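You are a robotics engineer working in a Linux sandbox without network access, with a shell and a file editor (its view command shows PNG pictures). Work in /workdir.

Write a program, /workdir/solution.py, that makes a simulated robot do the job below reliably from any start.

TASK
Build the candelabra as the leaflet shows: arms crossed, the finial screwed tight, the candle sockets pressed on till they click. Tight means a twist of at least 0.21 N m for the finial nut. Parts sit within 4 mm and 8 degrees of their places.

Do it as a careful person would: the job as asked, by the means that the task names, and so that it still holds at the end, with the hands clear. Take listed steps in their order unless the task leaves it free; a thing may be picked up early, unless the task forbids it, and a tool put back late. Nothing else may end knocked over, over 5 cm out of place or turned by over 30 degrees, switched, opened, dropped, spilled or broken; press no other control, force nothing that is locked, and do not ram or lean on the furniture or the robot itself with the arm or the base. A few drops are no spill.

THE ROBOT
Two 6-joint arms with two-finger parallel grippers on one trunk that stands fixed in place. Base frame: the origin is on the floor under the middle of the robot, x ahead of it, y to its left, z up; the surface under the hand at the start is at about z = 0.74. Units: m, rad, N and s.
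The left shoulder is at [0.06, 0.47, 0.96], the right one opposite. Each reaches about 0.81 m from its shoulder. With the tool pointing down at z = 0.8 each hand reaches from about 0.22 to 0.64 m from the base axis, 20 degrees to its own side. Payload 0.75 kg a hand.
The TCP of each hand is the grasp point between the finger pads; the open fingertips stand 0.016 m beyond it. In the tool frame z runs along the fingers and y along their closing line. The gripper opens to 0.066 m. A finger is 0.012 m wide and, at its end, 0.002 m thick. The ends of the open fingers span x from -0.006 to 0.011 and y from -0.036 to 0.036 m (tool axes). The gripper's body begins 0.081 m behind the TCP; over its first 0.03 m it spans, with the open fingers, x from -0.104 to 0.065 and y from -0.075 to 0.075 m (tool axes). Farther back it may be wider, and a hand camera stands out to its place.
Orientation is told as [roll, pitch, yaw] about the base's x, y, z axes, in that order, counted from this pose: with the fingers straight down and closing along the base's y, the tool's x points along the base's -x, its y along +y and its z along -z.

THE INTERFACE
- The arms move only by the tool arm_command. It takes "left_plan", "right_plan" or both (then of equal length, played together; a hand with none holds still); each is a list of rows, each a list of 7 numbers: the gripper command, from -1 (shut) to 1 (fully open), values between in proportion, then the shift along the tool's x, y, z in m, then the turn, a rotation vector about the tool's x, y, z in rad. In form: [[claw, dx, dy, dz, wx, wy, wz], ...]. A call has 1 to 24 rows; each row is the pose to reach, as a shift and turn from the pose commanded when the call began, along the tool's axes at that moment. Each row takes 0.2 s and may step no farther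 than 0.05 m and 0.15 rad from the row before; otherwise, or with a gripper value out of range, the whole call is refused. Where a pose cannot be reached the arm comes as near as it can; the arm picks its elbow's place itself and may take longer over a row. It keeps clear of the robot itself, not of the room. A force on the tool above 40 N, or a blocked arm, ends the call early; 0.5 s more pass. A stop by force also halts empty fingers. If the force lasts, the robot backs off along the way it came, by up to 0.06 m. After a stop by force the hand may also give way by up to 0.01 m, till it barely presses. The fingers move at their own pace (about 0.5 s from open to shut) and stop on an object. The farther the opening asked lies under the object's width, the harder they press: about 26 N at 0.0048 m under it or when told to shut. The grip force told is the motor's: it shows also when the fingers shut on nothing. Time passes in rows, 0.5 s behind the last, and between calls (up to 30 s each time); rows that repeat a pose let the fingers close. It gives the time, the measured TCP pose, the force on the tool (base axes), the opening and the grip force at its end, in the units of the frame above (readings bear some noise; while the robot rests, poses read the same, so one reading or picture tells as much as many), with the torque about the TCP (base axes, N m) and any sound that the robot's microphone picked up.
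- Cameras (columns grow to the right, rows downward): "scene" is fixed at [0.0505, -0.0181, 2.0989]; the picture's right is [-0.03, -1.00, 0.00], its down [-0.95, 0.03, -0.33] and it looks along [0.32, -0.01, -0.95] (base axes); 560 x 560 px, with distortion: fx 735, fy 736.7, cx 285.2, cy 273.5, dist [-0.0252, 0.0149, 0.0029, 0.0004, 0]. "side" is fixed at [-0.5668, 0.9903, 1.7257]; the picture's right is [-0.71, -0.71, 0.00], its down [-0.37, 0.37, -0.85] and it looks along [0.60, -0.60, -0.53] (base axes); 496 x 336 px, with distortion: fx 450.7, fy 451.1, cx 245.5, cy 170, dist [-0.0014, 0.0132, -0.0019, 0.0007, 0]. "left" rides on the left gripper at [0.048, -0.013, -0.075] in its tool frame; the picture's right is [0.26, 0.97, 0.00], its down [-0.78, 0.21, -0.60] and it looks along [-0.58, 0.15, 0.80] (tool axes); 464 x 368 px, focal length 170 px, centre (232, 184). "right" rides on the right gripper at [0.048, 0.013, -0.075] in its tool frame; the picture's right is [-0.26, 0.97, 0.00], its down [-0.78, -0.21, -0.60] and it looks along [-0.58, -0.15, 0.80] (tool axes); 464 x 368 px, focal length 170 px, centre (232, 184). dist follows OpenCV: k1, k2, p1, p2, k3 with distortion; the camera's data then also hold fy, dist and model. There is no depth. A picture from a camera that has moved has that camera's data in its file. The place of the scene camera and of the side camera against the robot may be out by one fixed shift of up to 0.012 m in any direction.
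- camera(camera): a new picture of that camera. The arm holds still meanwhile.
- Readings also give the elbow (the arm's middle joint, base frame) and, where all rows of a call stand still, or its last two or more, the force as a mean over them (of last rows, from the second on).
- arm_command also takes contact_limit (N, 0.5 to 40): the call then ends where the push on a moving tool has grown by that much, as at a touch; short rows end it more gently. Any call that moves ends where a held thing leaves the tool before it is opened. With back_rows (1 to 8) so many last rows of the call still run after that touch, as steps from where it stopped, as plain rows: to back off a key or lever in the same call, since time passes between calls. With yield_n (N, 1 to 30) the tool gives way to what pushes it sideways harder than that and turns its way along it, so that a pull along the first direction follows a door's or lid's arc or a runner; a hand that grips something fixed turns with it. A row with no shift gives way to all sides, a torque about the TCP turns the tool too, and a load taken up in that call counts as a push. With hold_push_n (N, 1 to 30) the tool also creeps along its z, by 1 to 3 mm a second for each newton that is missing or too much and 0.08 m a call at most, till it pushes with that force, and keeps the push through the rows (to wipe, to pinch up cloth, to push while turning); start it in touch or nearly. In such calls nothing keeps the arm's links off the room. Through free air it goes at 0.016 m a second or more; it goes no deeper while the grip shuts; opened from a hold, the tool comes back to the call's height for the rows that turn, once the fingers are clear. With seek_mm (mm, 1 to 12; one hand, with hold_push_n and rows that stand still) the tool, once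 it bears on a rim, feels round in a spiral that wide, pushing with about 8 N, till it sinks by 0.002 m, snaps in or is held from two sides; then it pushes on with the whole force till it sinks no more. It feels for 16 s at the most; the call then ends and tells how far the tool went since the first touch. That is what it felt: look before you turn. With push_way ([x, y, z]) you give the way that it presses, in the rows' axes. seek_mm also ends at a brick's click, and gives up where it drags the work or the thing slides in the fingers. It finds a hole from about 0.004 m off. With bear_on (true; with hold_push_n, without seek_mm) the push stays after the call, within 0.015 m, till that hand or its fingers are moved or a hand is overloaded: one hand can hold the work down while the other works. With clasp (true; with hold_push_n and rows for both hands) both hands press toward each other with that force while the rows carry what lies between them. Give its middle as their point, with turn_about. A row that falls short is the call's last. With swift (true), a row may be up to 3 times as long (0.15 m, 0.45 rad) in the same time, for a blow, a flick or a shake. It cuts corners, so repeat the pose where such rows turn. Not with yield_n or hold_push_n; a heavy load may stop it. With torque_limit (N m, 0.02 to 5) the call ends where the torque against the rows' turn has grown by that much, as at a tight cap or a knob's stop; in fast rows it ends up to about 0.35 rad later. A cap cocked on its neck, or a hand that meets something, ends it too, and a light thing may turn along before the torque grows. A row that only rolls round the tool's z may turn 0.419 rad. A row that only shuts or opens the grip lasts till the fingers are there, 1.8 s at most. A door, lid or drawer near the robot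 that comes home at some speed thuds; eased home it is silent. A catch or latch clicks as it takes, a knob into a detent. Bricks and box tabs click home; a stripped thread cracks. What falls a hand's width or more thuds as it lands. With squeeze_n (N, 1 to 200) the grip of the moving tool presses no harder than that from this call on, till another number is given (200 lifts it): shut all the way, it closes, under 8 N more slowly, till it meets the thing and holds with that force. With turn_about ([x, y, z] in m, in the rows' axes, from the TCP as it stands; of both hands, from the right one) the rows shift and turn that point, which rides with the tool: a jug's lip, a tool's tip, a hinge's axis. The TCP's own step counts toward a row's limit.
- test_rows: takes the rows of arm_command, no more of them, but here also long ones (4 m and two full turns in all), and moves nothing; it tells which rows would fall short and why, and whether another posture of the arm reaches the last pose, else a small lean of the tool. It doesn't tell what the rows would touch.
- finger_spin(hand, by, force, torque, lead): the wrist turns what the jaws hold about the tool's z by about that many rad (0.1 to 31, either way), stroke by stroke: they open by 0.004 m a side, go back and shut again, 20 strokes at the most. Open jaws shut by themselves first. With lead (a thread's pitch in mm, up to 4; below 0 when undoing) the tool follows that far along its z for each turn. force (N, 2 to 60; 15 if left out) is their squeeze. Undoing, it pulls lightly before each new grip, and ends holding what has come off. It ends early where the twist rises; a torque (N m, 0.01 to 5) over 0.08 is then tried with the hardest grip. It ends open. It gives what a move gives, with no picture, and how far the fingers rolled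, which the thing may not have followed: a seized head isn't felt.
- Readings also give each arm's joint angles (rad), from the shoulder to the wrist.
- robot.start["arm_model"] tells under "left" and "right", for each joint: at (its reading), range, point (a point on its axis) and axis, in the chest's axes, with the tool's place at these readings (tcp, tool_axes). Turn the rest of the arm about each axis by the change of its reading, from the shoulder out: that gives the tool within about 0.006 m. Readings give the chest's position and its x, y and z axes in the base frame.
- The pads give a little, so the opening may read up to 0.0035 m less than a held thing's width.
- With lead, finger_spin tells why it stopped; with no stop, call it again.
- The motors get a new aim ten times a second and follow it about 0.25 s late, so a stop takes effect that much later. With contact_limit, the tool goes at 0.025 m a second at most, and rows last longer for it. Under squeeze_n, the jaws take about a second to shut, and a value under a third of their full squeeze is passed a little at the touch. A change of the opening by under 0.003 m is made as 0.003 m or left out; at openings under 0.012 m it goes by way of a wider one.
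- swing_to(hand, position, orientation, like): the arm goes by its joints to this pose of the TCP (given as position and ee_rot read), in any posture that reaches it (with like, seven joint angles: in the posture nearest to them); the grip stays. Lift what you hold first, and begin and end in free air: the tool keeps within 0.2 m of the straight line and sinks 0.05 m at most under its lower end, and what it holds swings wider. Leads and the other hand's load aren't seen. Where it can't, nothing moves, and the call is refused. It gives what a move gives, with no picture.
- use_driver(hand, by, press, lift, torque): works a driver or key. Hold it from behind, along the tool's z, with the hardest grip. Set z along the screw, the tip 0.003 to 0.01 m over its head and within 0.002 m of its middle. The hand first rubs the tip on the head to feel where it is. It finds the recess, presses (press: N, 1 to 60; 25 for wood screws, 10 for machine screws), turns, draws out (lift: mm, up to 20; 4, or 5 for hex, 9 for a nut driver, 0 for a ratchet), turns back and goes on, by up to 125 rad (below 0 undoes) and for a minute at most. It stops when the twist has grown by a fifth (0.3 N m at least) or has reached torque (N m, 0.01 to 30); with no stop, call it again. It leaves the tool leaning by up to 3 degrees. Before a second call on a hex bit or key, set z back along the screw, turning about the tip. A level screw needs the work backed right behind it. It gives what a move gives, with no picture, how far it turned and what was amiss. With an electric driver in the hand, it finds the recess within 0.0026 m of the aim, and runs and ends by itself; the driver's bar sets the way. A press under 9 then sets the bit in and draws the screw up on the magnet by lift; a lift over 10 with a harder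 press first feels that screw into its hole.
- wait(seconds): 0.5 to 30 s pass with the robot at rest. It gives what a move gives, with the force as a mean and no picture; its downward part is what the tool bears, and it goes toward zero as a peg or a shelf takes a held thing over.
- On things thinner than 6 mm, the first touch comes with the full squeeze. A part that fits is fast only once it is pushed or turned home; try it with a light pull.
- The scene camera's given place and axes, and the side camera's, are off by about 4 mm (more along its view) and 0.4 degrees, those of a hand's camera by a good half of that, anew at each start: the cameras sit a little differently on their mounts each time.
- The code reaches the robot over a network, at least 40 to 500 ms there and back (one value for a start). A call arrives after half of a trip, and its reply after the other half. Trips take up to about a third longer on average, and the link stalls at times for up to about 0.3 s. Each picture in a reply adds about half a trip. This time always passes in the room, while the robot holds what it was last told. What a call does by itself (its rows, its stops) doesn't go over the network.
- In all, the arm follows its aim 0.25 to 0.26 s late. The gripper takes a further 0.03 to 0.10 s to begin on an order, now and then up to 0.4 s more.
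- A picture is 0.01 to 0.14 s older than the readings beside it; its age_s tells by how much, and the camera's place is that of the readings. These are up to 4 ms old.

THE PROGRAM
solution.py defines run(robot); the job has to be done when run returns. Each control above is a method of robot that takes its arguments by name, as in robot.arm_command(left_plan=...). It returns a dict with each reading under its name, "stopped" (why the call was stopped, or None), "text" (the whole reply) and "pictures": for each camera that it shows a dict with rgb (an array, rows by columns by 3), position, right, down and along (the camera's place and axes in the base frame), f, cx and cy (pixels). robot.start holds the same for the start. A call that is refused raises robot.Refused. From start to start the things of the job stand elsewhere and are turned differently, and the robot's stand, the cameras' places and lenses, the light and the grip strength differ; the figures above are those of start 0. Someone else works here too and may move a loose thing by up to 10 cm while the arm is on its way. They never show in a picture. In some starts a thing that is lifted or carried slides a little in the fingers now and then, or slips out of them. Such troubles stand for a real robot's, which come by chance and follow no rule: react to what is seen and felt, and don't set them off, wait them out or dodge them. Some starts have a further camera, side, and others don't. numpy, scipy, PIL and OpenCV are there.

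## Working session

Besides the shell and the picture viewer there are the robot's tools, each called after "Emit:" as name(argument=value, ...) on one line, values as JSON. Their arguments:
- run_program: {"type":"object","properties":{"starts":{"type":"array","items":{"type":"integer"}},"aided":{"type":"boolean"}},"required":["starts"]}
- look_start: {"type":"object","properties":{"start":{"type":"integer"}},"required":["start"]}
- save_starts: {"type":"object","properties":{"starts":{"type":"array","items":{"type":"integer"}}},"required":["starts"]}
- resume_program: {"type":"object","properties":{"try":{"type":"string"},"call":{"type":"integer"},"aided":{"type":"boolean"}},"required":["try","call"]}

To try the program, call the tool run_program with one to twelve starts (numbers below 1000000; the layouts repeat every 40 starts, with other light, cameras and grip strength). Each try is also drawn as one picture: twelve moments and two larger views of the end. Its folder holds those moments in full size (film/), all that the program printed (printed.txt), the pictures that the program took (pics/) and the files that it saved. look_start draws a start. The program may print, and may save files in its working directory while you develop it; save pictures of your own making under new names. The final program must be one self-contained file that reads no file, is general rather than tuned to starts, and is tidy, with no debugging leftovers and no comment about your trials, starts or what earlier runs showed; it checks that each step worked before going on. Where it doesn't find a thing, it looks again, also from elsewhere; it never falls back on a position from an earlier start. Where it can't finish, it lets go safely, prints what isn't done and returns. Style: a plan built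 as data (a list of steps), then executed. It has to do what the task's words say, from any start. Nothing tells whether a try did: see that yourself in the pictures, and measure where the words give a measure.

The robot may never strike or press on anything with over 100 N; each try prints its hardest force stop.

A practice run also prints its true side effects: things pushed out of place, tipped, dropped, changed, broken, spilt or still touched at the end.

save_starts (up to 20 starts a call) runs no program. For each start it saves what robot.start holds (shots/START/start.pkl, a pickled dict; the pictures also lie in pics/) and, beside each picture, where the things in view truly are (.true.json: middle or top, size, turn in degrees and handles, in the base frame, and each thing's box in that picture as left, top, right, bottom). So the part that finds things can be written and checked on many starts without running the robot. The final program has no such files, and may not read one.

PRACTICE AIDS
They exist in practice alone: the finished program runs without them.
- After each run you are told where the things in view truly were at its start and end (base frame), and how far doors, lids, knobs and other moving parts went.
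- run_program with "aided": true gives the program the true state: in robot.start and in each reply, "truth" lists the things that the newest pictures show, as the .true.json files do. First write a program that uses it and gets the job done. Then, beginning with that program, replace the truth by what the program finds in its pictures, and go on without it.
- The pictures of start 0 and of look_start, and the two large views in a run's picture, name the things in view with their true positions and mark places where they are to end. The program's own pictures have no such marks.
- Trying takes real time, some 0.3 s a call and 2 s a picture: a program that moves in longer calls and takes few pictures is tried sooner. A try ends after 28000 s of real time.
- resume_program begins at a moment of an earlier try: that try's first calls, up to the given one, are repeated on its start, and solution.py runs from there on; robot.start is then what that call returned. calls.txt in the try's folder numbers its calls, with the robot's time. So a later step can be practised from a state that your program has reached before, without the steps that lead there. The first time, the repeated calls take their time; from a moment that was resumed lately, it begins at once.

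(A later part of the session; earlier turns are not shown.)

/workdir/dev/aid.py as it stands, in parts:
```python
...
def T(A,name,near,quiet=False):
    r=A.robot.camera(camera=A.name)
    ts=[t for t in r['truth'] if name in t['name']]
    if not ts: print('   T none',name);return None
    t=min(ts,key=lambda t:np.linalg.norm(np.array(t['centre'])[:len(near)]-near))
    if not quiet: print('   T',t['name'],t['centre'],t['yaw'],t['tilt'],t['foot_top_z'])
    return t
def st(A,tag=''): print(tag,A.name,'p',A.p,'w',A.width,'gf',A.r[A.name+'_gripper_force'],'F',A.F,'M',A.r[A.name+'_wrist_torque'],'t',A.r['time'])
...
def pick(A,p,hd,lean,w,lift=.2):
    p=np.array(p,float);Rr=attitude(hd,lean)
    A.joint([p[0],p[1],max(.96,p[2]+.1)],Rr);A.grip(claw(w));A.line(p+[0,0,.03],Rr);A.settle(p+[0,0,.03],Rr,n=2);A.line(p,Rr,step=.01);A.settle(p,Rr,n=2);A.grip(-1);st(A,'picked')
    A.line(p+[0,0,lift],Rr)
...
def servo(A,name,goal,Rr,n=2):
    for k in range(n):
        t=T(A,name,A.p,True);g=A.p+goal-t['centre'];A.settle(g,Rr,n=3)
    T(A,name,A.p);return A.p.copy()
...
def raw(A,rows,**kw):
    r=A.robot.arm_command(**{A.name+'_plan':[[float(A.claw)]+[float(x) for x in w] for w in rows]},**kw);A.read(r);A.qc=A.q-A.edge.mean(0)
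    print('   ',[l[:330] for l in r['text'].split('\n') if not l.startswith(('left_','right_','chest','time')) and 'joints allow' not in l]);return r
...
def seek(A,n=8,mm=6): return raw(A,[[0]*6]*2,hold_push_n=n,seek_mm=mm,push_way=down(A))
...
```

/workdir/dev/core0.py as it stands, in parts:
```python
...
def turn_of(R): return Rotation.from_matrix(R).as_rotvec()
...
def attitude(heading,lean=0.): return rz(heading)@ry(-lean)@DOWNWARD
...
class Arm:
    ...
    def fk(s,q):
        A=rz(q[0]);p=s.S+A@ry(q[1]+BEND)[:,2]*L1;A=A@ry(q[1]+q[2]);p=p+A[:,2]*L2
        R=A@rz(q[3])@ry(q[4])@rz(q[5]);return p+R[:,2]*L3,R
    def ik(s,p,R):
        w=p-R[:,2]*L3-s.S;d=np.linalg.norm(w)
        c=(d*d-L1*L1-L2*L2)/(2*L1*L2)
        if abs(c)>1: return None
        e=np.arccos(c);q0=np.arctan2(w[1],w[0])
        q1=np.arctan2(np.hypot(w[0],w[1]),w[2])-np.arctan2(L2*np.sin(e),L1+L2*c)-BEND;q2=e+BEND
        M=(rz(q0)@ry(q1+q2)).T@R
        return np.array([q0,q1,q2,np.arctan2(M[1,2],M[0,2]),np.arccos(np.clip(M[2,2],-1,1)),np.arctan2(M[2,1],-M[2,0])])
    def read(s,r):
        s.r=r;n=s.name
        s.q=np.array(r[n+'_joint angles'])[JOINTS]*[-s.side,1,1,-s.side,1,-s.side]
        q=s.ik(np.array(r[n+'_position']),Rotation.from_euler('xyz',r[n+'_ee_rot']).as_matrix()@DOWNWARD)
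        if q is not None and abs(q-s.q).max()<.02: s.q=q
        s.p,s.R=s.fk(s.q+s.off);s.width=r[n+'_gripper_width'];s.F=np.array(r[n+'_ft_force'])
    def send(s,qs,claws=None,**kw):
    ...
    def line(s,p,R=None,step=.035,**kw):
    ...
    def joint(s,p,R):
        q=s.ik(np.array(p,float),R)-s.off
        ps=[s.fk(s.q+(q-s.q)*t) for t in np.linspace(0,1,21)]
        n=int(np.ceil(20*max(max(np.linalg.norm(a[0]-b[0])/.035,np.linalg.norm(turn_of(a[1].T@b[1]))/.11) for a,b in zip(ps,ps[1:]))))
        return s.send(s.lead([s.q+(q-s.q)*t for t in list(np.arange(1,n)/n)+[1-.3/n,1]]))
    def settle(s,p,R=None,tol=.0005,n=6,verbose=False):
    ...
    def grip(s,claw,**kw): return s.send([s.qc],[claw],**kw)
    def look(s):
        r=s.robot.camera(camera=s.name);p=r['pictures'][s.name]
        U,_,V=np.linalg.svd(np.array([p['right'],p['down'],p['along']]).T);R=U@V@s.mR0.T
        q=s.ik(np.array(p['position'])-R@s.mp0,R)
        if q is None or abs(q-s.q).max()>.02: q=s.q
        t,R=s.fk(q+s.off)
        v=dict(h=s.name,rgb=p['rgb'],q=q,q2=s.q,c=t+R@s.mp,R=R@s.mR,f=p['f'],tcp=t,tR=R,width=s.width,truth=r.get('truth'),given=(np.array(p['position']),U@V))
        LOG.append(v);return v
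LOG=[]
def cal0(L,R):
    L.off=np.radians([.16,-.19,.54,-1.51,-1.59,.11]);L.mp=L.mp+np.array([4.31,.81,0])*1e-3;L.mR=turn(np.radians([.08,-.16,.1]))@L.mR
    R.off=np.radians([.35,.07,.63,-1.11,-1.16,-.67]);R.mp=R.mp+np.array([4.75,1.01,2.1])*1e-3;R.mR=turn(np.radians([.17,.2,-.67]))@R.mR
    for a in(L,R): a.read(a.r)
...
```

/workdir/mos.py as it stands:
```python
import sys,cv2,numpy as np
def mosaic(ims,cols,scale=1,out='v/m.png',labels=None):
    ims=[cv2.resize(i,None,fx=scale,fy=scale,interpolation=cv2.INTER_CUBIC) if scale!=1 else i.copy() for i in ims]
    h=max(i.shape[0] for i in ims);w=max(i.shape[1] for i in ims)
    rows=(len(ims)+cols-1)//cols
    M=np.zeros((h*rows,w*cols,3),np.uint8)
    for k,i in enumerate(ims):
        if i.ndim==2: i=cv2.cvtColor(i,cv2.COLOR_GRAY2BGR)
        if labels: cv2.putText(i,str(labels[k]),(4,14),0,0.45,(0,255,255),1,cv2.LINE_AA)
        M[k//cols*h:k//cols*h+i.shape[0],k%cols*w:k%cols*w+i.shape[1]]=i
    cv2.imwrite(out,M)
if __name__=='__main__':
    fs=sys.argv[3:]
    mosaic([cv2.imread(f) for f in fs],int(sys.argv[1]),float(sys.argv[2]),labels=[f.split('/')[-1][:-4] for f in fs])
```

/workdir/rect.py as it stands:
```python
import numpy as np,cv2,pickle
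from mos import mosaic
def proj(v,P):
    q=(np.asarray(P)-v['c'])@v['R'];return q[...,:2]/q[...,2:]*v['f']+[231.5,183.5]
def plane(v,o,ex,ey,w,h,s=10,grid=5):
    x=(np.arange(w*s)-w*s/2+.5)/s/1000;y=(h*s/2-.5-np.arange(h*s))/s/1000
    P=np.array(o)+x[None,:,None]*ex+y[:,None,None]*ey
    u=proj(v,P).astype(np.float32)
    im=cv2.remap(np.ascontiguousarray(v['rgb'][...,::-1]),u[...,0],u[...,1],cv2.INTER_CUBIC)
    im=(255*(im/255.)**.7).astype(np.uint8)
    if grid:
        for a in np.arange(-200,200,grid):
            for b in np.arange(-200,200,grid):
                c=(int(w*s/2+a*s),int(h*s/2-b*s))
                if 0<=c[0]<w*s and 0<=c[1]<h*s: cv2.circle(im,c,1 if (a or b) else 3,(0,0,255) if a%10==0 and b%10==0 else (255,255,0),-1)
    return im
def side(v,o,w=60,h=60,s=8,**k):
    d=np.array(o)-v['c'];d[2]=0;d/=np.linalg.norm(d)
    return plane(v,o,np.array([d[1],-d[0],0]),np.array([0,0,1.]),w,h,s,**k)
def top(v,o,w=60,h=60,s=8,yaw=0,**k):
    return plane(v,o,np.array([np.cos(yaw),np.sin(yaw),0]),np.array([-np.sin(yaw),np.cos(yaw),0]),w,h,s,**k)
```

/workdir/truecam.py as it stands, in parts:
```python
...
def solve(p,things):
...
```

```bash
cd /workdir; cut -c1-170 $(ls -d runs/* | tail -1)/printed.txt | grep -v '^    \[' | sed -n 23,42p
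```

```text
   roll -5.387 None [0.3735 0.0093 0.9292] 0.0419 [ 1.1  1.4 -1. ] [-0.03, -0.08, -0.01] 414.0
   T finial nut [0.378, 0.015, 0.924] -20.0 0 [0.902, 0.946]
regrip left p [0.3798 0.0121 0.9289] w 0.0269 gf 26.2 F [ 4.2 -3.2 -0.5] M [-0.13, -0.15, -0.03] t 415.4
   roll 5.387 None [0.3787 0.0123 0.9289] 0.0267 [ 2.7 -1.1 -0.5] [0.12, 0.01, 0.05] 419.7
   T finial nut [0.374, 0.015, 0.923] 35.0 0 [0.901, 0.945]
   roll -5.39 None [0.373  0.0089 0.9309] 0.0416 [-0.9  0.3 -0.1] [0.04, -0.01, 0.0] 425.4
   T finial nut [0.375, 0.014, 0.923] 35.0 0 [0.901, 0.945]
regrip left p [0.3765 0.0117 0.9194] w 0.0239 gf 26.1 F [ 4.4 -3.8  0. ] M [0.06, -0.03, 0.01] t 428.7
   roll 5.382 None [0.372  0.0118 0.9185] 0.0239 [ 0.3 -0.2 -2.3] [0.25, -0.1, 0.03] 433.0
   T finial nut [0.368, 0.014, 0.922] 83.0 0 [0.9, 0.944]
   roll -5.4 None [0.3727 0.0108 0.9194] 0.0419 [ 4.6 -7.3  1. ] [0.07, 0.09, 0.02] 437.8
   T finial nut [0.368, 0.014, 0.922] 83.0 0 [0.9, 0.944]
regrip left p [0.3706 0.006  0.9275] w 0.026 gf 25.8 F [ 2.5 -2.2 -2.3] M [0.06, 0.07, -0.01] t 441.4
   roll 5.377 None [0.3803 0.0095 0.9315] 0.0223 [ 4.9 -4.1 -2.5] [0.13, -0.12, 0.06] 446.5
   T finial nut [0.368, 0.016, 0.926] 153.0 4 [0.902, 0.949]
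   roll -5.365 None [0.3725 0.0043 0.9332] 0.0426 [ 4.6 -3.9  0.2] [0.01, 0.06, -0.04] 451.9
   T finial nut [0.377, 0.007, 0.922] -75.0 0 [0.9, 0.944]
regrip left p [0.3778 0.0156 0.9205] w 0.0244 gf 26.0 F [ 5.4 -1.7  4.4] M [0.0, 0.25, -0.01] t 455.0
   roll 5.362 None [0.3517 0.0013 0.9236] 0.0239 [-6.7  5.   6.2] [-0.09, 0.1, 0.07] 462.2
   T finial nut [0.358, -0.002, 0.926] -10.0 4 [0.902, 0.949]
```

```bash
cd /workdir; tail -1 runs/017_start0/calls.txt; python3 - <<'EOF'
import pickle,numpy as np
s=pickle.load(open('shots/0/start.pkl','rb'));p=s['pictures']['scene']
R=np.array([p['right'],p['down'],p['along']]).T
for u,v,z in [(399,372,.77),(455,353,.77),(487,367,.77),(355,359,.75),(288,372,.75)]:
    d=R@[(u-p['cx'])/p['f'],(v-p['cy'])/p['f'],1];c=np.array(p['position']);print(c+d*(z-c[2])/d[2])
EOF
cat > dev/e14.py <<'EOF'
def run(robot):
  try:
    L=Arm(robot,'left');R=Arm(robot,'right');cal0(L,R);L.claw=.5
    L.line(L.p+[0,0,.06]);L.joint([.25,.35,1.0],attitude(-.5))
    a=np.radians(-64.5);pin=np.array([.374+.095*np.cos(a),.014+.095*np.sin(a),.89])
    pick(R,[.42,-.221,.758],.8,0,.066);T(R,'ring',R.p);R.look()
    Rr=attitude(.8);g=pin+[0,0,.007+.005]
    R.joint(g+[0,0,.06],Rr);R.look();R.line(g+[0,0,.012],Rr)
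    for dx,mode in [(0,'plain'),(.002,'plain'),(.003,'seek')]:
        servo(R,'ring',g+[dx,0,0],Rr,2);R.look()
        raw(R,[[0]*6]*14,hold_push_n=4);st(R,'push');T(R,'ring',R.p)
        if mode=='seek': seek(R,6,5);st(R,'seek');T(R,'ring',R.p)
        else: R.line(g+[0,0,.014],Rr,step=.005)
    R.grip(1);R.line(R.p+[0,0,.08]);T(R,'ring',pin);R.look()
    s=np.array([.317,-.243,.772]);R.joint(s+[0,0,.2],attitude(0));R.line(s+[0,0,.04]);R.look()
    pick(R,s,0,0,.06,lift=.005);R.grip(1);pick(R,s,1.57,0,.06,lift=.005);R.grip(1);pick(R,s,0,0,.06);R.look()
  finally:
    pickle.dump(LOG,open('log.pkl','wb'))
EOF
cat dev/core0.py dev/aid.py dev/e14.py > solution.py
```

```text
272 606.1 s camera
[ 0.31008899 -0.23459578  0.77      ]
[ 0.34209276 -0.34069212  0.77      ]
[ 0.314137   -0.39647242  0.77      ]
[ 0.34110865 -0.15781601  0.75      ]
[ 0.32062649 -0.03203559  0.75      ]
```

```bash
cd /workdir; sed -i 's/s=np.array(\[.317,-.243,.772\])/s=np.array([.306,-.234,.772])/' dev/e14.py; cat dev/core0.py dev/aid.py dev/e14.py > solution.py
```

```text
(no output)
```

Emit:
resume_program(try="017_start0", call=272, aided=true)

```text
start 0: the program ran to its end; ended at 724 s after 95 calls; force stops 0; side effects: cb cup is still touched; picture: runs/020_start0/film.png
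truly, at the start (base frame, m): candelabra foot middle [0.476, -0.028, 0.824], turned 102.0 degrees; faceted bead middle [0.638, 0.089, 0.754], turned 77.0 degrees; gem spacer middle [0.512, 0.29, 0.746], turned 156.0 degrees; faceted bead middle [0.577, 0.242, 0.754], turned 170.0 degrees; candelabra arm middle [0.465, 0.136, 0.763], turned 2.0 degrees; faceted bead middle [0.325, 0.05, 0.754], turned 138.0 degrees; candelabra arm middle [0.401, 0.219, 0.763], turned 10.0 degrees; drip ring middle [0.337, -0.157, 0.747], turned -95.0 degrees; taper candle middle [0.538, -0.201, 0.8], turned -102.0 degrees; drip ring middle [0.609, -0.083, 0.747], turned -5.0 degrees; taper candle middle [0.527, -0.252, 0.8], turned -102.0 degrees; drip ring middle [0.317, -0.032, 0.747], turned 162.0 degrees; taper candle middle [0.516, -0.303, 0.8], turned -102.0 degrees; drip ring middle [0.61, 0.0, 0.747], turned 157.0 degrees; taper candle middle [0.505, -0.353, 0.8], turned -102.0 degrees; finial nut middle [0.331, 0.359, 0.755], turned -145.0 degrees
truly, at the end (base frame, m): candelabra foot middle [0.374, 0.014, 0.824], turned 115.0 degrees; faceted bead middle [0.373, 0.014, 0.871], turned 59.0 degrees; gem spacer middle [0.373, 0.014, 0.808], turned 132.0 degrees; faceted bead middle [0.373, 0.014, 0.829], turned 148.0 degrees; candelabra arm middle [0.373, 0.014, 0.866], turned -65.0 degrees; faceted bead middle [0.373, 0.013, 0.788], turned 159.0 degrees; candelabra arm middle [0.374, 0.014, 0.908], turned 25.0 degrees; drip ring middle [0.337, -0.157, 0.747], turned -95.0 degrees; taper candle middle [0.538, -0.201, 0.8], turned -102.0 degrees; drip ring middle [0.609, -0.083, 0.747], turned -5.0 degrees; taper candle middle [0.527, -0.252, 0.8], turned -102.0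 degrees; drip ring middle [0.414, -0.072, 0.881], turned 136.0 degrees; taper candle middle [0.516, -0.303, 0.8], turned -102.0 degrees; drip ring middle [0.61, 0.0, 0.747], turned 157.0 degrees; taper candle middle [0.505, -0.353, 0.8], turned -102.0 degrees; finial nut middle [0.374, 0.014, 0.926], turned 165.0 degrees
picked right p [ 0.4227 -0.2181  0.7589] w 0.0511 gf 25.6 F [ 2.1  1.4 -0.5] M [-0.08, 0.05, 0.03] t 622.6
   T drip ring [0.417, -0.222, 0.941] 137.0 1 [0.933, 0.948]
   T drip ring [0.417, -0.071, 0.902] 137.0 0 [0.895, 0.909]
    ['stops so far: 1, the hardest at 51 N']
push right p [ 0.4231 -0.0667  0.9028] w 0.0508 gf 25.9 F [1.4 2.8 4. ] M [-0.04, -0.01, 0.01] t 639.0
   T drip ring [0.42, -0.068, 0.891] 137.0 2 [0.883, 0.898]
   T drip ring [0.414, -0.07, 0.901] 137.0 0 [0.894, 0.908]
    ['stops so far: 1, the hardest at 51 N']
push right p [ 0.4207 -0.0697  0.8896] w 0.0508 gf 26.0 F [0.3 0.1 4. ] M [-0.09, 0.11, 0.01] t 649.8
   T drip ring [0.418, -0.072, 0.877] 137.0 1 [0.87, 0.885]
   T drip ring [0.415, -0.075, 0.898] 137.0 1 [0.891, 0.906]
    ['stops so far: 1, the hardest at 51 N']
push right p [ 0.4206 -0.0739  0.9029] w 0.0508 gf 26.1 F [2.  1.7 3.9] M [-0.04, 0.03, -0.02] t 661.8
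   T drip ring [0.417, -0.076, 0.891] 136.0 0 [0.884, 0.898]
    ['the right tool went since the first touch: [-0.0028, 0.0009, -0.0146]', 'stops so far: 1, the hardest at 51 N', 'stopped in row 2 (right hand): it sank and bears again, or is held from two sides; the commanded pose is now the measured one']
seek right p [ 0.4182 -0.0727  0.8878] w 0.0508 gf 26.7 F [-0.6 -1.3  5.1] M [0.0, 0.09, -0.01] t 673.5
   T drip ring [0.415, -0.075, 0.876] 137.0 1 [0.868, 0.883]
   T drip ring [0.414, -0.072, 0.881] 136.0 0 [0.874, 0.889]
picked right p [ 0.305  -0.2333  0.7707] w 0.0262 gf 26.0 F [-1.  -0.4  2.3] M [0.04, -0.09, 0.03] t 692.4
picked right p [ 0.3069 -0.2328  0.7734] w 0.0262 gf 25.6 F [ 0.8  0.7 -0.4] M [0.03, -0.01, -0.01] t 707.1
picked right p [ 0.3069 -0.2354  0.7731] w 0.026 gf 25.5 F [1.1 0.8 1.5] M [0.06, -0.06, 0.01] t 722.0
```

```bash
cd /workdir; python3 - <<'EOF'
from rect import *
L=pickle.load(open('runs/020_start0/log.pkl','rb'))
ims=[cv2.resize(v['rgb'][20:260,110:350,::-1],None,fx=2,fy=2,interpolation=cv2.INTER_CUBIC) for v in L]
mosaic(ims,4,.9)
EOF
cat > dev/e15.py <<'EOF'
def run(robot):
  try:
    L=Arm(robot,'left');R=Arm(robot,'right');cal0(L,R);R.claw=-1
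    pin=np.array([.414,-.072,.89])
    Rr=attitude(.8);g=pin+[0.001,0.002,.033+.006]
    R.joint(g+[0,0,.04],Rr);R.look();R.line(g,Rr);R.settle(g,Rr,n=3);R.look();st(R,'over')
    seek(R,8,5);st(R,'seek');T(R,'ring',R.p);T(R,'foot',R.p);R.look()
    for f in (8,12,16,20,24):
        r=raw(R,[[0]*6]*8,hold_push_n=f);st(R,'push%d'%f);T(R,'ring',R.p);T(R,'foot',R.p)
        if 'click' in r['text']: break
    R.look()
    R.line(R.p+[0,0,.004],step=.002);R.grip(.3);R.line(R.p+[0,0,.06]);R.look();T(R,'ring',pin)
  finally:
    pickle.dump(LOG,open('log.pkl','wb'))
EOF
cat dev/core0.py dev/aid.py dev/e15.py > solution.py; tail -1 runs/020_start0/calls.txt
```

```text
367 724.3 s camera
```

View /workdir/v/m.png

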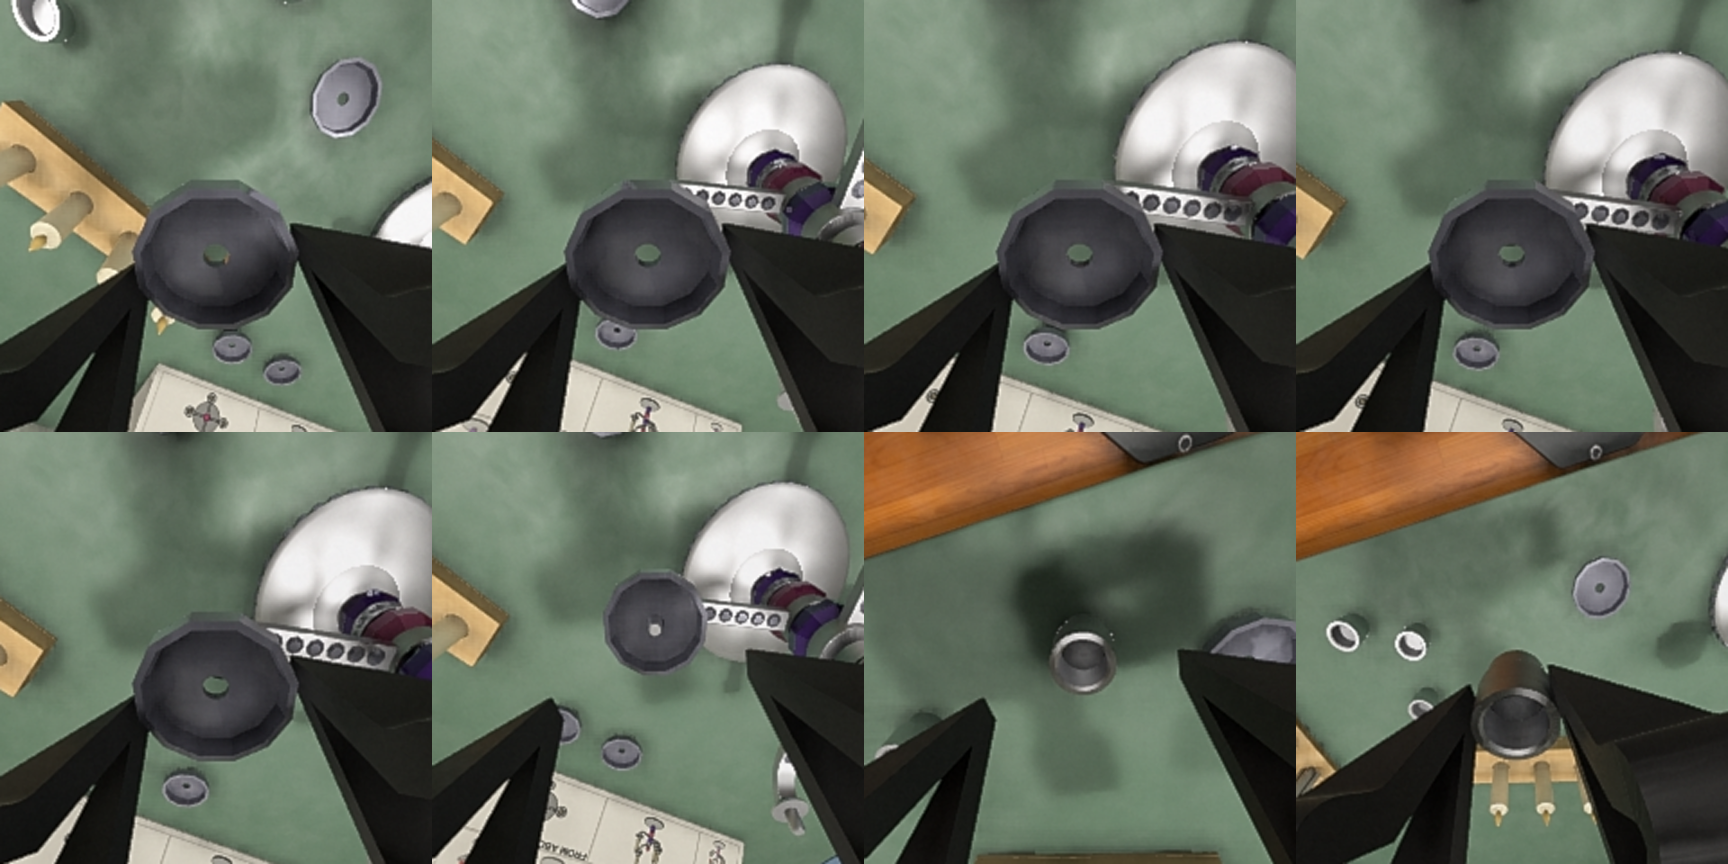

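Emit:
resume_program(try="020_start0", call=367, aided=true)

```text
start 0: the program ran to its end; ended at 757 s after 32 calls; force stops 0; side effects: none; picture: runs/021_start0/film.png
truly, at the start (base frame, m): candelabra foot middle [0.476, -0.028, 0.824], turned 102.0 degrees; faceted bead middle [0.638, 0.089, 0.754], turned 77.0 degrees; gem spacer middle [0.512, 0.29, 0.746], turned 156.0 degrees; faceted bead middle [0.577, 0.242, 0.754], turned 170.0 degrees; candelabra arm middle [0.465, 0.136, 0.763], turned 2.0 degrees; faceted bead middle [0.325, 0.05, 0.754], turned 138.0 degrees; candelabra arm middle [0.401, 0.219, 0.763], turned 10.0 degrees; drip ring middle [0.337, -0.157, 0.747], turned -95.0 degrees; taper candle middle [0.538, -0.201, 0.8], turned -102.0 degrees; drip ring middle [0.609, -0.083, 0.747], turned -5.0 degrees; taper candle middle [0.527, -0.252, 0.8], turned -102.0 degrees; drip ring middle [0.317, -0.032, 0.747], turned 162.0 degrees; taper candle middle [0.516, -0.303, 0.8], turned -102.0 degrees; drip ring middle [0.61, 0.0, 0.747], turned 157.0 degrees; taper candle middle [0.505, -0.353, 0.8], turned -102.0 degrees; finial nut middle [0.331, 0.359, 0.755], turned -145.0 degrees
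truly, at the end (base frame, m): candelabra foot middle [0.374, 0.014, 0.824], turned 115.0 degrees; faceted bead middle [0.373, 0.013, 0.871], turned 57.0 degrees; gem spacer middle [0.373, 0.014, 0.808], turned 132.0 degrees; faceted bead middle [0.373, 0.015, 0.829], turned 145.0 degrees; candelabra arm middle [0.374, 0.013, 0.867], turned -65.0 degrees; faceted bead middle [0.373, 0.014, 0.788], turned 159.0 degrees; candelabra arm middle [0.374, 0.013, 0.909], turned 25.0 degrees; drip ring middle [0.337, -0.157, 0.747], turned -95.0 degrees; taper candle middle [0.538, -0.201, 0.8], turned -102.0 degrees; drip ring middle [0.609, -0.083, 0.747], turned -5.0 degrees; taper candle middle [0.527, -0.252, 0.8], turned -102.0 degrees; drip ring middle [0.415, -0.073, 0.88], turned 137.0 degrees; taper candle middle [0.516, -0.303, 0.8], turned -102.0 degrees; drip ring middle [0.61, 0.0, 0.747], turned 157.0 degrees; taper candle middle [0.505, -0.353, 0.8], turned -102.0 degrees; finial nut middle [0.374, 0.014, 0.926], turned 165.0 degrees
over right p [ 0.4158 -0.0684  0.9304] w 0.026 gf 26.1 F [4.4 5.2 0.2] M [0.05, -0.03, -0.05] t 731.1
    ['the right tool went since the first touch: [0.004, 0.0024, -0.0061]', 'stops so far: 1, the hardest at 51 N', 'stopped in row 2 (right hand): it sank and bears again, or is held from two sides; the commanded pose is now the measured one']
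seek right p [ 0.4215 -0.0679  0.9103] w 0.0262 gf 26.4 F [2.3 2.7 4.4] M [-0.02, -0.03, 0.01] t 737.5
   T drip ring [0.415, -0.076, 0.872] 137.0 7 [0.861, 0.883]
   T candelabra foot [0.374, 0.014, 0.824] 115.0 0 [0.74, 0.909]
    ['stops so far: 1, the hardest at 51 N']
push8 right p [ 0.4234 -0.066   0.9087] w 0.0262 gf 25.7 F [3.  4.5 7.8] M [-0.09, 0.04, 0.02] t 740.6
   T drip ring [0.415, -0.076, 0.872] 135.0 6 [0.861, 0.883]
   T candelabra foot [0.374, 0.014, 0.824] 115.0 0 [0.74, 0.909]
    ['stops so far: 1, the hardest at 51 N']
push12 right p [ 0.425  -0.0641  0.9063] w 0.0262 gf 25.6 F [ 3.1  1.8 10.1] M [-0.13, 0.06, 0.02] t 743.5
   T drip ring [0.415, -0.076, 0.871] 136.0 7 [0.86, 0.882]
   T candelabra foot [0.374, 0.014, 0.824] 115.0 0 [0.74, 0.909]
    ['stops so far: 1, the hardest at 51 N']
push16 right p [ 0.4284 -0.0627  0.9016] w 0.0262 gf 26.2 F [ 4.2  4.5 12.4] M [0.14, -0.04, 0.01] t 746.3
   T drip ring [0.416, -0.075, 0.873] 132.0 16 [0.857, 0.889]
   T candelabra foot [0.374, 0.014, 0.824] 115.0 0 [0.74, 0.909]
    ['stops so far: 1, the hardest at 51 N']
push20 right p [ 0.4319 -0.0621  0.892 ] w 0.0269 gf 25.4 F [ 6.6  4.7 15.9] M [0.09, -0.12, -0.04] t 749.1
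   T drip ring [0.417, -0.075, 0.873] 129.0 17 [0.857, 0.889]
   T candelabra foot [0.374, 0.014, 0.824] 115.0 0 [0.74, 0.909]
    ['stops so far: 1, the hardest at 51 N']
push24 right p [ 0.4338 -0.0611  0.8891] w 0.0262 gf 25.4 F [ 3.2  0.7 24.4] M [-0.01, 0.15, 0.01] t 752.0
   T drip ring [0.418, -0.074, 0.874] 128.0 21 [0.857, 0.891]
   T candelabra foot [0.374, 0.013, 0.824] 115.0 0 [0.74, 0.909]
   T drip ring [0.415, -0.073, 0.88] 137.0 12 [0.868, 0.893]
```

```bash
cd /workdir; python3 - <<'EOF'
from rect import *
L=pickle.load(open('runs/021_start0/log.pkl','rb'))
ims=[cv2.resize(v['rgb'][50:230,140:320,::-1],None,fx=2,fy=2,interpolation=cv2.INTER_CUBIC) for v in L]
mosaic(ims,5,1)
EOF
tail -1 runs/019_start0/calls.txt
```

```text
352 503.2 s camera
```

View /workdir/v/m.png

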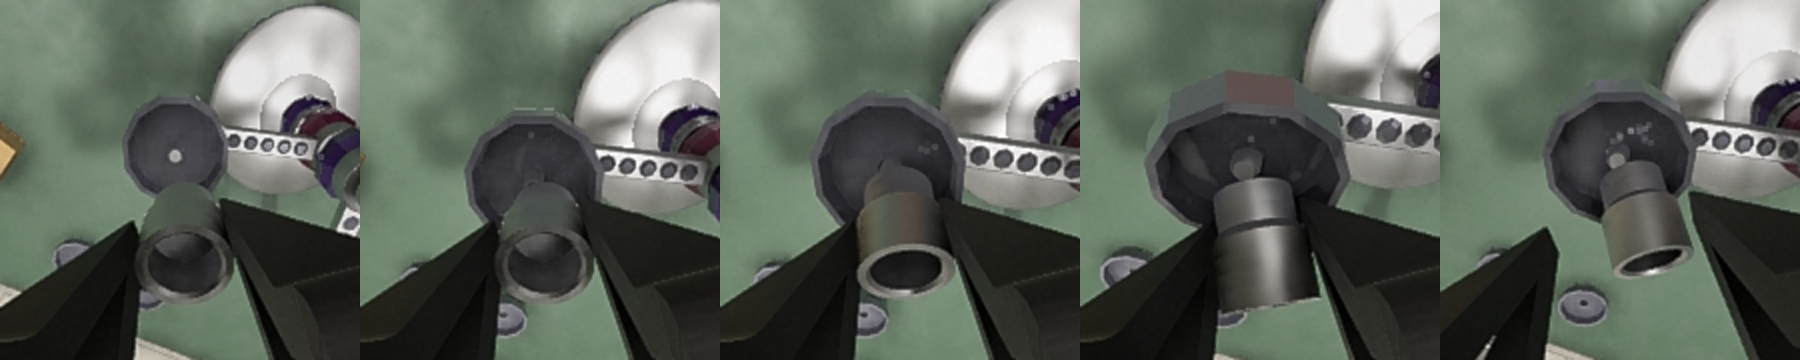

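```bash
cd /workdir
cat > dev/e16.py <<'EOF'
def run(robot):
    L=Arm(robot,'left');L.claw=0;rng=np.random.default_rng(0);out=[]
    def S(qs): L.send(qs);return L.q.copy()
    for pos,hd,lean in [([.36,.02,.98],-1.0,0),([.40,.0,1.0],-.5,.5)]:
        L.joint(np.array(pos)+[0,0,-.02],attitude(hd,lean));L.line(pos)
        print('lag',(L.q-L.qc)*1e3)
        for j in (0,2,1,3,4,5):
            qc=L.qc.copy();rec=[]
            for sgn in (1,-1):
                q=L.qc.copy();q[j]+=sgn*.05;S([q])
                for k in range(9):
                    q=L.qc.copy();q[j]+=sgn*.0015;a=L.q[j];S([q]);rec.append((L.q[j]-L.qc[j])*1e3)
            print('creep',j,np.round(rec,1));S([qc])
        for j in (0,2,3,4):
            for prof in ([0],[-.005,0],[-.012,-.008,-.004,0],[.012,-.009,.007,-.005,.004,-.003,.002,0]):
                rec=[];qc=L.qc.copy();t0=L.r['time']
                for k in range(5):
                    e=np.eye(6)[j];t=qc+e*rng.uniform(-.005,.005);m=2.5 if j==2 else 1
                    S([t-e*.025*m]*2+[t+e*x*m for x in prof]);rec.append((L.q[j]-L.qc[j])*1e3)
                print('approach',j,len(prof),np.round(rec,1),round((L.r['time']-t0)/5,1));S([qc])
EOF
cat dev/core0.py dev/e16.py > solution.py
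```

```text
(no output)
```

Emit:
run_program(starts=[0], aided=true)

```text
start 0: the program ran to its end; ended at 554 s after 448 calls; force stops 0; side effects: none; picture: runs/022_start0/film.png
truly, at the start (base frame, m): candelabra foot middle [0.476, -0.028, 0.824], turned 102.0 degrees; faceted bead middle [0.638, 0.089, 0.754], turned 77.0 degrees; gem spacer middle [0.512, 0.29, 0.746], turned 156.0 degrees; faceted bead middle [0.577, 0.242, 0.754], turned 170.0 degrees; candelabra arm middle [0.465, 0.136, 0.763], turned 2.0 degrees; faceted bead middle [0.325, 0.05, 0.754], turned 138.0 degrees; candelabra arm middle [0.401, 0.219, 0.763], turned 10.0 degrees; drip ring middle [0.337, -0.157, 0.747], turned -95.0 degrees; taper candle middle [0.538, -0.201, 0.8], turned -102.0 degrees; drip ring middle [0.609, -0.083, 0.747], turned -5.0 degrees; taper candle middle [0.527, -0.252, 0.8], turned -102.0 degrees; drip ring middle [0.317, -0.032, 0.747], turned 162.0 degrees; taper candle middle [0.516, -0.303, 0.8], turned -102.0 degrees; drip ring middle [0.61, 0.0, 0.747], turned 157.0 degrees; taper candle middle [0.505, -0.353, 0.8], turned -102.0 degrees; finial nut middle [0.331, 0.359, 0.755], turned -145.0 degrees
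truly, at the end (base frame, m): candelabra foot middle [0.476, -0.028, 0.824], turned 102.0 degrees; faceted bead middle [0.638, 0.089, 0.754], turned 77.0 degrees; gem spacer middle [0.512, 0.29, 0.746], turned 156.0 degrees; faceted bead middle [0.577, 0.242, 0.754], turned 170.0 degrees; candelabra arm middle [0.465, 0.136, 0.763], turned 2.0 degrees; faceted bead middle [0.325, 0.05, 0.754], turned 138.0 degrees; candelabra arm middle [0.401, 0.219, 0.763], turned 10.0 degrees; drip ring middle [0.337, -0.157, 0.747], turned -95.0 degrees; taper candle middle [0.538, -0.201, 0.8], turned -102.0 degrees; drip ring middle [0.609, -0.083, 0.747], turned -5.0 degrees; taper candle middle [0.527, -0.252, 0.8], turned -102.0 degrees; drip ring middle [0.317, -0.032, 0.747], turned 162.0 degrees; taper candle middle [0.516, -0.303, 0.8], turned -102.0 degrees; drip ring middle [0.61, 0.0, 0.747], turned 157.0 degrees; taper candle middle [0.505, -0.353, 0.8], turned -102.0 degrees; finial nut middle [0.331, 0.359, 0.755], turned -145.0 degrees
  5.5  3.3 27.2 29.9 30.  30.9 32.3 33.1 33.4 35.2 34.7]
creep 3 [-4.4 -5.9 -7.4 -8.9  0.7 -0.9 -2.4 -2.9 -4.4  4.9  7.4  8.9 -0.8  0.8  2.3  3.8  1.2  2.7]
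creep 4 [ -4.1  -5.2  -6.7 -10.6 -12.1   1.5  -3.   -5.6  -2.7   9.3   8.9  10.4  -2.7  -1.5  -0.9   0.2   0.4  -0.3]
creep 5 [-3.8 -5.3 -6.8 -1.1 -1.5 -3.1 -4.6 -5.9 -0.5  5.  -1.2  0.3  1.6  3.2  4.6  6.1 -0.2  1.2]
approach 0 1 [-1.3  0.7  2.4  2.6 -0.6] 1.3
approach 0 2 [-4.2 -3.8 -4.4 -1.7 -4.3] 1.5
approach 0 4 [-3.4 -3.4 -5.1 -4.8 -3.2] 1.9
approach 0 8 [ 0.5 -0.6  1.5  1.9 -0.1] 2.7
approach 2 1 [10.1 11.5 10.1 -2.4 10.7] 1.3
approach 2 2 [ 1.3 -4.  14.9 -0.6 -8.3] 1.5
approach 2 4 [15.1  7.2  5.7 21.3 26.3] 1.9
approach 2 8 [13.6  9.8 20.   0.3  3.2] 2.7
approach 3 1 [-6.2 -5.7 -1.3 -5.7 -2.3] 1.3
approach 3 2 [-2.3 -2.7 -6.7 -5.3 -6.9] 1.5
approach 3 4 [-7.4 -4.8 -4.1 -3.  -5.7] 1.9
approach 3 8 [-0.9  2.  -1.3 -1.6 -0.9] 2.7
approach 4 1 [ -4.7  -9.9  -4.7 -13.1   0.3] 1.3
approach 4 2 [-10.3  -1.8  -6.4 -11.6  -1.2] 1.5
approach 4 4 [-15.9  -8.4   4.8  -2.2  -5.2] 1.9
approach 4 8 [ 2.7 -3.1 -7.2 -0.4 -8.2] 2.7
lag [-4.2706 34.08   14.4073  1.6163  0.364  -2.0746]
creep 0 [ 0.5 -0.9 -0.9 -3.1 -3.4 -0.8 -0.9 -1.1 -0.5  0.8  2.1  2.5  2.2  3.   3.   2.6  3.9  3. ]
creep 2 [ 2.6  9.   8.  11.4 11.9 11.  10.5  8.4  6.9 18.4 15.8 16.5 17.9 17.6 11.8 12.6 13.1 13.7]
creep 1 [ 4.4  2.9  1.   4.8  5.7  4.9  3.2  1.5  1.8 29.2 29.8 30.6 32.8 34.1 34.6 34.4 30.1 31.7]
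creep 3 [ -5.5  -6.8  -8.4  -8.5  -8.5 -10.1  -1.   -0.5  -2.2   0.1   1.5   0.9   2.8   4.3   5.7   7.7   9.3  10.8]
creep 4 [-2.2 -4.9 -6.1 -1.1 -2.  -3.1  1.3  0.2  0.4 11.2  9.4 -2.2 -1.9 -0.6  1.5  3.   4.5  6.7]
creep 5 [-7.8 -7.6 -0.1 -0.2 -1.5 -3.4 -5.8  4.4  2.9  6.4  6.3  7.8 -0.4  1.1  2.6  4.4  5.9 -5.6]
approach 0 1 [-1.9  1.2 -2.7 -2.2 -0. ] 1.3
approach 0 2 [-0.3 -0.3  1.3  2.4  1.3] 1.5
approach 0 4 [-3.9 -3.9 -4.2 -2.5 -3.2] 1.9
approach 0 8 [ 2.3  0.9  0.3 -0.8  3. ] 2.7
approach 2 1 [12.1 18.4 13.4  4.4  6.7] 1.3
approach 2 2 [12.  -7.8  2.6 -1.7  3.7] 1.5
approach 2 4 [15.5  7.9 24.6 18.4 23.6] 1.9
approach 2 8 [12.5 18.6 15.7 14.3 18.6] 2.7
approach 3 1 [-13.2  -5.8 -12.6  -5.1 -10.3] 1.3
approach 3 2 [ -6.2 -14.5  -8.6  -8.7  -9.2] 1.5
approach 3 4 [ -1.3 -12.4  -5.8 -12.8  -3.1] 1.9
approach 3 8 [-3.5 -1.5 -1.5  0.6 -3.5] 2.7
approach 4 1 [ -3.1 -15.9 -19.6  -1.7  -7.5] 1.3
approach 4 2 [ -9.  -11.9  -6.8  -2.  -10.9] 1.5
approach 4 4 [-10.7 -10.8  -9.5 -14.9  -6.6] 1.9
approach 4 8 [-3.5 -6.3 -6.3  1.3 -3. ] 2.7
```

```bash
cd /workdir; head -30 runs/022_start0/printed.txt | cut -c1-150 | head -5; cat > dev/e17.py <<'EOF'
def landing(A,q,z):
    q=q.copy()
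    for _ in range(3):
        p,R=A.fk(q);q[1]+=(p[2]-z)/np.hypot(*(p-A.S)[:2])
    return q,A.fk(q)[0]
def run(robot):
    L=Arm(robot,'left');L.claw=0;rng=np.random.default_rng(0)
    profs={'A':[1,-.75,.58,-.42,.33,-.25,.17,0],'B':[1,-.8,.62,-.46,.32,-.2,.1,-.05,0],'C':[1,1,-.7,-.7,.45,.45,-.25,-.25,0],'D':[1,-.66,.33,0]}
    for it in range(20):
        name='ABCD'[it%4];prof=profs[name]
        pos=np.array([.35,0.03,.93])+rng.uniform(-.03,.03,3);lean=rng.choice([0,0,.4]);hd=-1+rng.uniform(-1,1)*(1 if lean==0 else .5)
        R=attitude(hd,lean);qt=L.ik(pos,R);qh=qt.copy();qh[1]-=.022
        L.joint(pos+[0,0,.035],R);t0=L.r['time']
        amp=np.array([.008,0,.02,.014,.014,.008]);mid=np.array([0,.030,.012,0,0,0])
        L.send([qh-mid+amp*x for x in prof]);rec=[];lag0=(L.q-L.qc)*1e3
        bias=np.zeros(6)
        for k in range(10):
            q,p=landing(L,L.q,pos[2]);e=(pos-p)[:2];rec.append(np.linalg.norm(e)*1e3)
            if rec[-1]<.35: break
            J=np.array([(landing(L,L.q+np.eye(6)[j]*1e-3,pos[2])[1]-p)[:2]/1e-3 for j in (3,4)]).T
            d=np.zeros(6);d[3:5]=np.linalg.solve(J,e)
            bias[3:5]+=((L.q-L.qc)-bias)[3:5]/(k+2)
            c=L.qc.copy();c[3:5]=(L.q+d-bias)[3:5]
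            m=np.zeros(6);m[3:5]=1
            L.send([c+amp*m*x for x in prof])
        t1=L.r['time'];q0=L.q.copy();tilt=np.degrees(np.linalg.norm(turn_of(L.fk(q)[1].T@R)))
        L.send([L.qc+np.eye(6)[1]*.005*(i+1) for i in range(6)])
        q,p=landing(L,L.q,pos[2])
        print(name,lean,'lag',np.round(lag0),np.round(rec,1),'t',round(t1-t0),'tilt',round(tilt,2),'end',np.round((p-pos)[:2]*1e3,2),'dq',np.round((L.q-q0)*1e3,1))
EOF
cat dev/core0.py dev/e17.py > solution.py
```

```text
lag [-4.5214 33.8872 23.2709  0.0309 -4.1339 -0.6967]
creep 0 [-0.  -1.5 -0.7 -2.3 -2.8 -4.1 -3.1 -3.4 -4.7 -2.  -0.7  0.7  2.2  3.4  2.8  4.2  3.4  4.4]
creep 2 [18.2 15.4 11.5 13.7  1.1 -0.4  4.2 11.  14.6  3.1  2.4  3.3  6.1  7.3  8.8 11.8 13.3 14.9]
creep 1 [15.8 15.  12.1 12.7  8.6  5.6  6.4  5.5  3.3 27.2 29.9 30.  30.9 32.3 33.1 33.4 35.2 34.7]
creep 3 [-4.4 -5.9 -7.4 -8.9  0.7 -0.9 -2.4 -2.9 -4.4  4.9  7.4  8.9 -0.8  0.8  2.3  3.8  1.2  2.7]
```

Emit:
run_program(starts=[0], aided=true)

```text
start 0: the program ran to its end; ended at 284 s after 131 calls; force stops 0; side effects: none; picture: runs/023_start0/film.png
truly, at the start (base frame, m): candelabra foot middle [0.476, -0.028, 0.824], turned 102.0 degrees; faceted bead middle [0.638, 0.089, 0.754], turned 77.0 degrees; gem spacer middle [0.512, 0.29, 0.746], turned 156.0 degrees; faceted bead middle [0.577, 0.242, 0.754], turned 170.0 degrees; candelabra arm middle [0.465, 0.136, 0.763], turned 2.0 degrees; faceted bead middle [0.325, 0.05, 0.754], turned 138.0 degrees; candelabra arm middle [0.401, 0.219, 0.763], turned 10.0 degrees; drip ring middle [0.337, -0.157, 0.747], turned -95.0 degrees; taper candle middle [0.538, -0.201, 0.8], turned -102.0 degrees; drip ring middle [0.609, -0.083, 0.747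], turned -5.0 degrees; taper candle middle [0.527, -0.252, 0.8], turned -102.0 degrees; drip ring middle [0.317, -0.032, 0.747], turned 162.0 degrees; taper candle middle [0.516, -0.303, 0.8], turned -102.0 degrees; drip ring middle [0.61, 0.0, 0.747], turned 157.0 degrees; taper candle middle [0.505, -0.353, 0.8], turned -102.0 degrees; finial nut middle [0.331, 0.359, 0.755], turned -145.0 degrees
truly, at the end (base frame, m): candelabra foot middle [0.476, -0.028, 0.824], turned 102.0 degrees; faceted bead middle [0.638, 0.089, 0.754], turned 77.0 degrees; gem spacer middle [0.512, 0.29, 0.746], turned 156.0 degrees; faceted bead middle [0.577, 0.242, 0.754], turned 170.0 degrees; candelabra arm middle [0.465, 0.136, 0.763], turned 2.0 degrees; faceted bead middle [0.325, 0.05, 0.754], turned 138.0 degrees; candelabra arm middle [0.401, 0.219, 0.763], turned 10.0 degrees; drip ring middle [0.337, -0.157, 0.747], turned -95.0 degrees; taper candle middle [0.538, -0.201, 0.8], turned -102.0 degrees; drip ring middle [0.609, -0.083, 0.747], turned -5.0 degrees; taper candle middle [0.527, -0.252, 0.8], turned -102.0 degrees; drip ring middle [0.317, -0.032, 0.747], turned 162.0 degrees; taper candle middle [0.516, -0.303, 0.8], turned -102.0 degrees; drip ring middle [0.61, 0.0, 0.747], turned 157.0 degrees; taper candle middle [0.505, -0.353, 0.8], turned -102.0 degrees; finial nut middle [0.331, 0.359, 0.755], turned -145.0 degrees
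A 0.0 lag [ 1. 32. 14.  1. -3.  1.] [0.6 0.2] t 5 tilt 0.14 end [-0.15 -0.13] dq [ 0.1  6.8 -1.3 -0.2  1.8 -1. ]
B 0.0 lag [ 3. 34.  5. -1.  2. -1.] [1.7 1.8 0.5 0.4 0.6 0.5 0.6 0.7 0.2] t 22 tilt 0.2 end [-0.35  0.32] dq [ 0.1 16.9  4.4  0.4 -2.3  1.1]
C 0.0 lag [-1. 37.  2.  0.  2. -0.] [1.9 0.2] t 5 tilt 0.31 end [-0.76  0.82] dq [ 0.2  0.8  2.5 -1.   1.9  2.5]
D 0.4 lag [ 3. 29. 11.  1. -2. -0.] [1.7 0.8 0.2] t 4 tilt 0.47 end [-0.51 -0.6 ] dq [ 0.   1.   4.1 -3.5 -6.2  8.5]
A 0.0 lag [-1. 30.  8. -1.  3.  3.] [0.8 0.4 0.7 0.6 0.6 0.7 0.6 0.6 0.4 0.5] t 25 tilt 0.38 end [-1.09  0.99] dq [-1.  13.7  6.1  2.6 -0.7 -1.6]
B 0.0 lag [-0. 30. 14.  1. -6.  0.] [0.8 0.4 0.3] t 8 tilt 0.3 end [ 0.2  -0.88] dq [ 0.4  5.2  0.3 -4.5 -4.8  1. ]
C 0.4 lag [ 1. 26.  8.  1. -4. -3.] [1.7 1.4 0.6 1.2 0.4 0.6 0.3] t 17 tilt 0.17 end [-0.15 -0.08] dq [-0.9 11.5 -1.1  3.3  0.2 -2. ]
D 0.4 lag [-1. 18.  7. -4.  1.  9.] [1.5 0.2] t 3 tilt 0.38 end [-0.18  0.51] dq [-0.3 13.7  0.9  1.9  0.3  1.6]
A 0.0 lag [ 3. 29. 10. -2. -0.  0.] [1.2 0.4 0.4 0.7 0.2] t 11 tilt 0.37 end [0.28 0.09] dq [ 1.1  2.   2.7 -2.2 -3.9  2.3]
B 0.0 lag [ 0. 29. 12. -0. -1.  3.] [0.3] t 2 tilt 0.2 end [ 0.41 -0.48] dq [-0.1  3.7 -0.7  0.4 -1.  -0.1]
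C 0.0 lag [ 3. 31. -0. -1.  2.  3.] [2.1 1.8 0.9 0.5 0.6 0.4 1.4 0.5 1.  2.3] t 28 tilt 0.7 end [-0.58  0.31] dq [-1.  12.4 -8.6  0.1  6.1 -2.1]
D 0.0 lag [ -1.  45. -17.   1.  16.   4.] [1.9 1.9 1.9 0.1] t 6 tilt 0.19 end [ 0.95 -1.33] dq [  0.2  -0.6   4.6   0.4 -12.6   1.1]
A 0.4 lag [ 3. 21.  7. -1.  7. -1.] [1.1 0.5 0.3] t 7 tilt 0.42 end [-0.01 -0.6 ] dq [ 0.7  9.8  2.7 -5.1 -5.   2.7]
B 0.4 lag [-0. 17. 16.  1. -6.  1.] [0.3] t 2 tilt 0.26 end [-1.05 -0.04] dq [-0.2 15.1  0.5 -6.9  3.   7.4]
C 0.4 lag [ 2. 25.  3. -4.  4. -2.] [1.5 1.7 1.  0.6 0.9 0.8 0.8 1.1 0.7 1.3] t 27 tilt 0.46 end [ 0.25 -0.78] dq [-0.3 13.9  0.8  1.7  2.4  0.3]
D 0.0 lag [ 5. 24. 21. -1. -1.  8.] [2.7 0.4 1.  0.8 0.9 0.2] t 9 tilt 0.58 end [ 0.06 -0.31] dq [-0.1 16.1 -2.1  0.8  1.  -0.2]
A 0.0 lag [ 2. 24. 18. -0. -3.  1.] [1.1 0.2] t 5 tilt 0.32 end [-0.04 -0.67] dq [ 0.  14.2 -6.2 -2.5  3.8  0.4]
B 0.0 lag [ 2. 31. 13. -1. -1.  1.] [1.  0.3] t 5 tilt 0.47 end [ 0.51 -0.17] dq [ 0.2  5.6 -0.5  1.4 -3.4  3. ]
C 0.0 lag [-3. 28. 19.  0. -8. -3.] [1.4 0.7 0.3] t 8 tilt 0.36 end [0.18 0.35] dq [ 0.2 10.9 -4.1  0.1  4.4  2.2]
D 0.0 lag [ 3. 38. -1.  0.  9. -0.] [1.9 1.4 0.3] t 4 tilt 0.6 end [-0.5  0.2] dq [-0.9  2.4  1.8  2.1  1.   1.6]
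```

```bash
cd /workdir; cat > dev/e18.py <<'EOF'
def run(robot):
    L=Arm(robot,'left');L.claw=0;np.set_printoptions(precision=1)
    for it,pos in enumerate([[.36,.02,.96],[.33,.08,.93]]):
        L.joint(pos,attitude(-1.));print('moved',(L.q-L.qc)*1e3)
        for k in range(4):
            L.read(robot.wait(seconds=.5));print('wait ',(L.q-L.qc)*1e3)
        for k in range(4):
            L.send([L.qc]);print('still',(L.q-L.qc)*1e3)
        for k in range(8):
            L.send([L.qc+np.eye(6)[1]*.006]);print('shldr',(L.q-L.qc)*1e3)
        for k in range(3):
            L.send([L.qc+np.eye(6)[1]*.002*(i+1) for i in range(10)]);print('slow ',(L.q-L.qc)*1e3)
        for k in range(3):
            L.send([L.qc+np.eye(6)[5]*.05]);print('roll ',(L.q-L.qc)*1e3)
EOF
cat dev/core0.py dev/e18.py > solution.py
```

```text
(no output)
```

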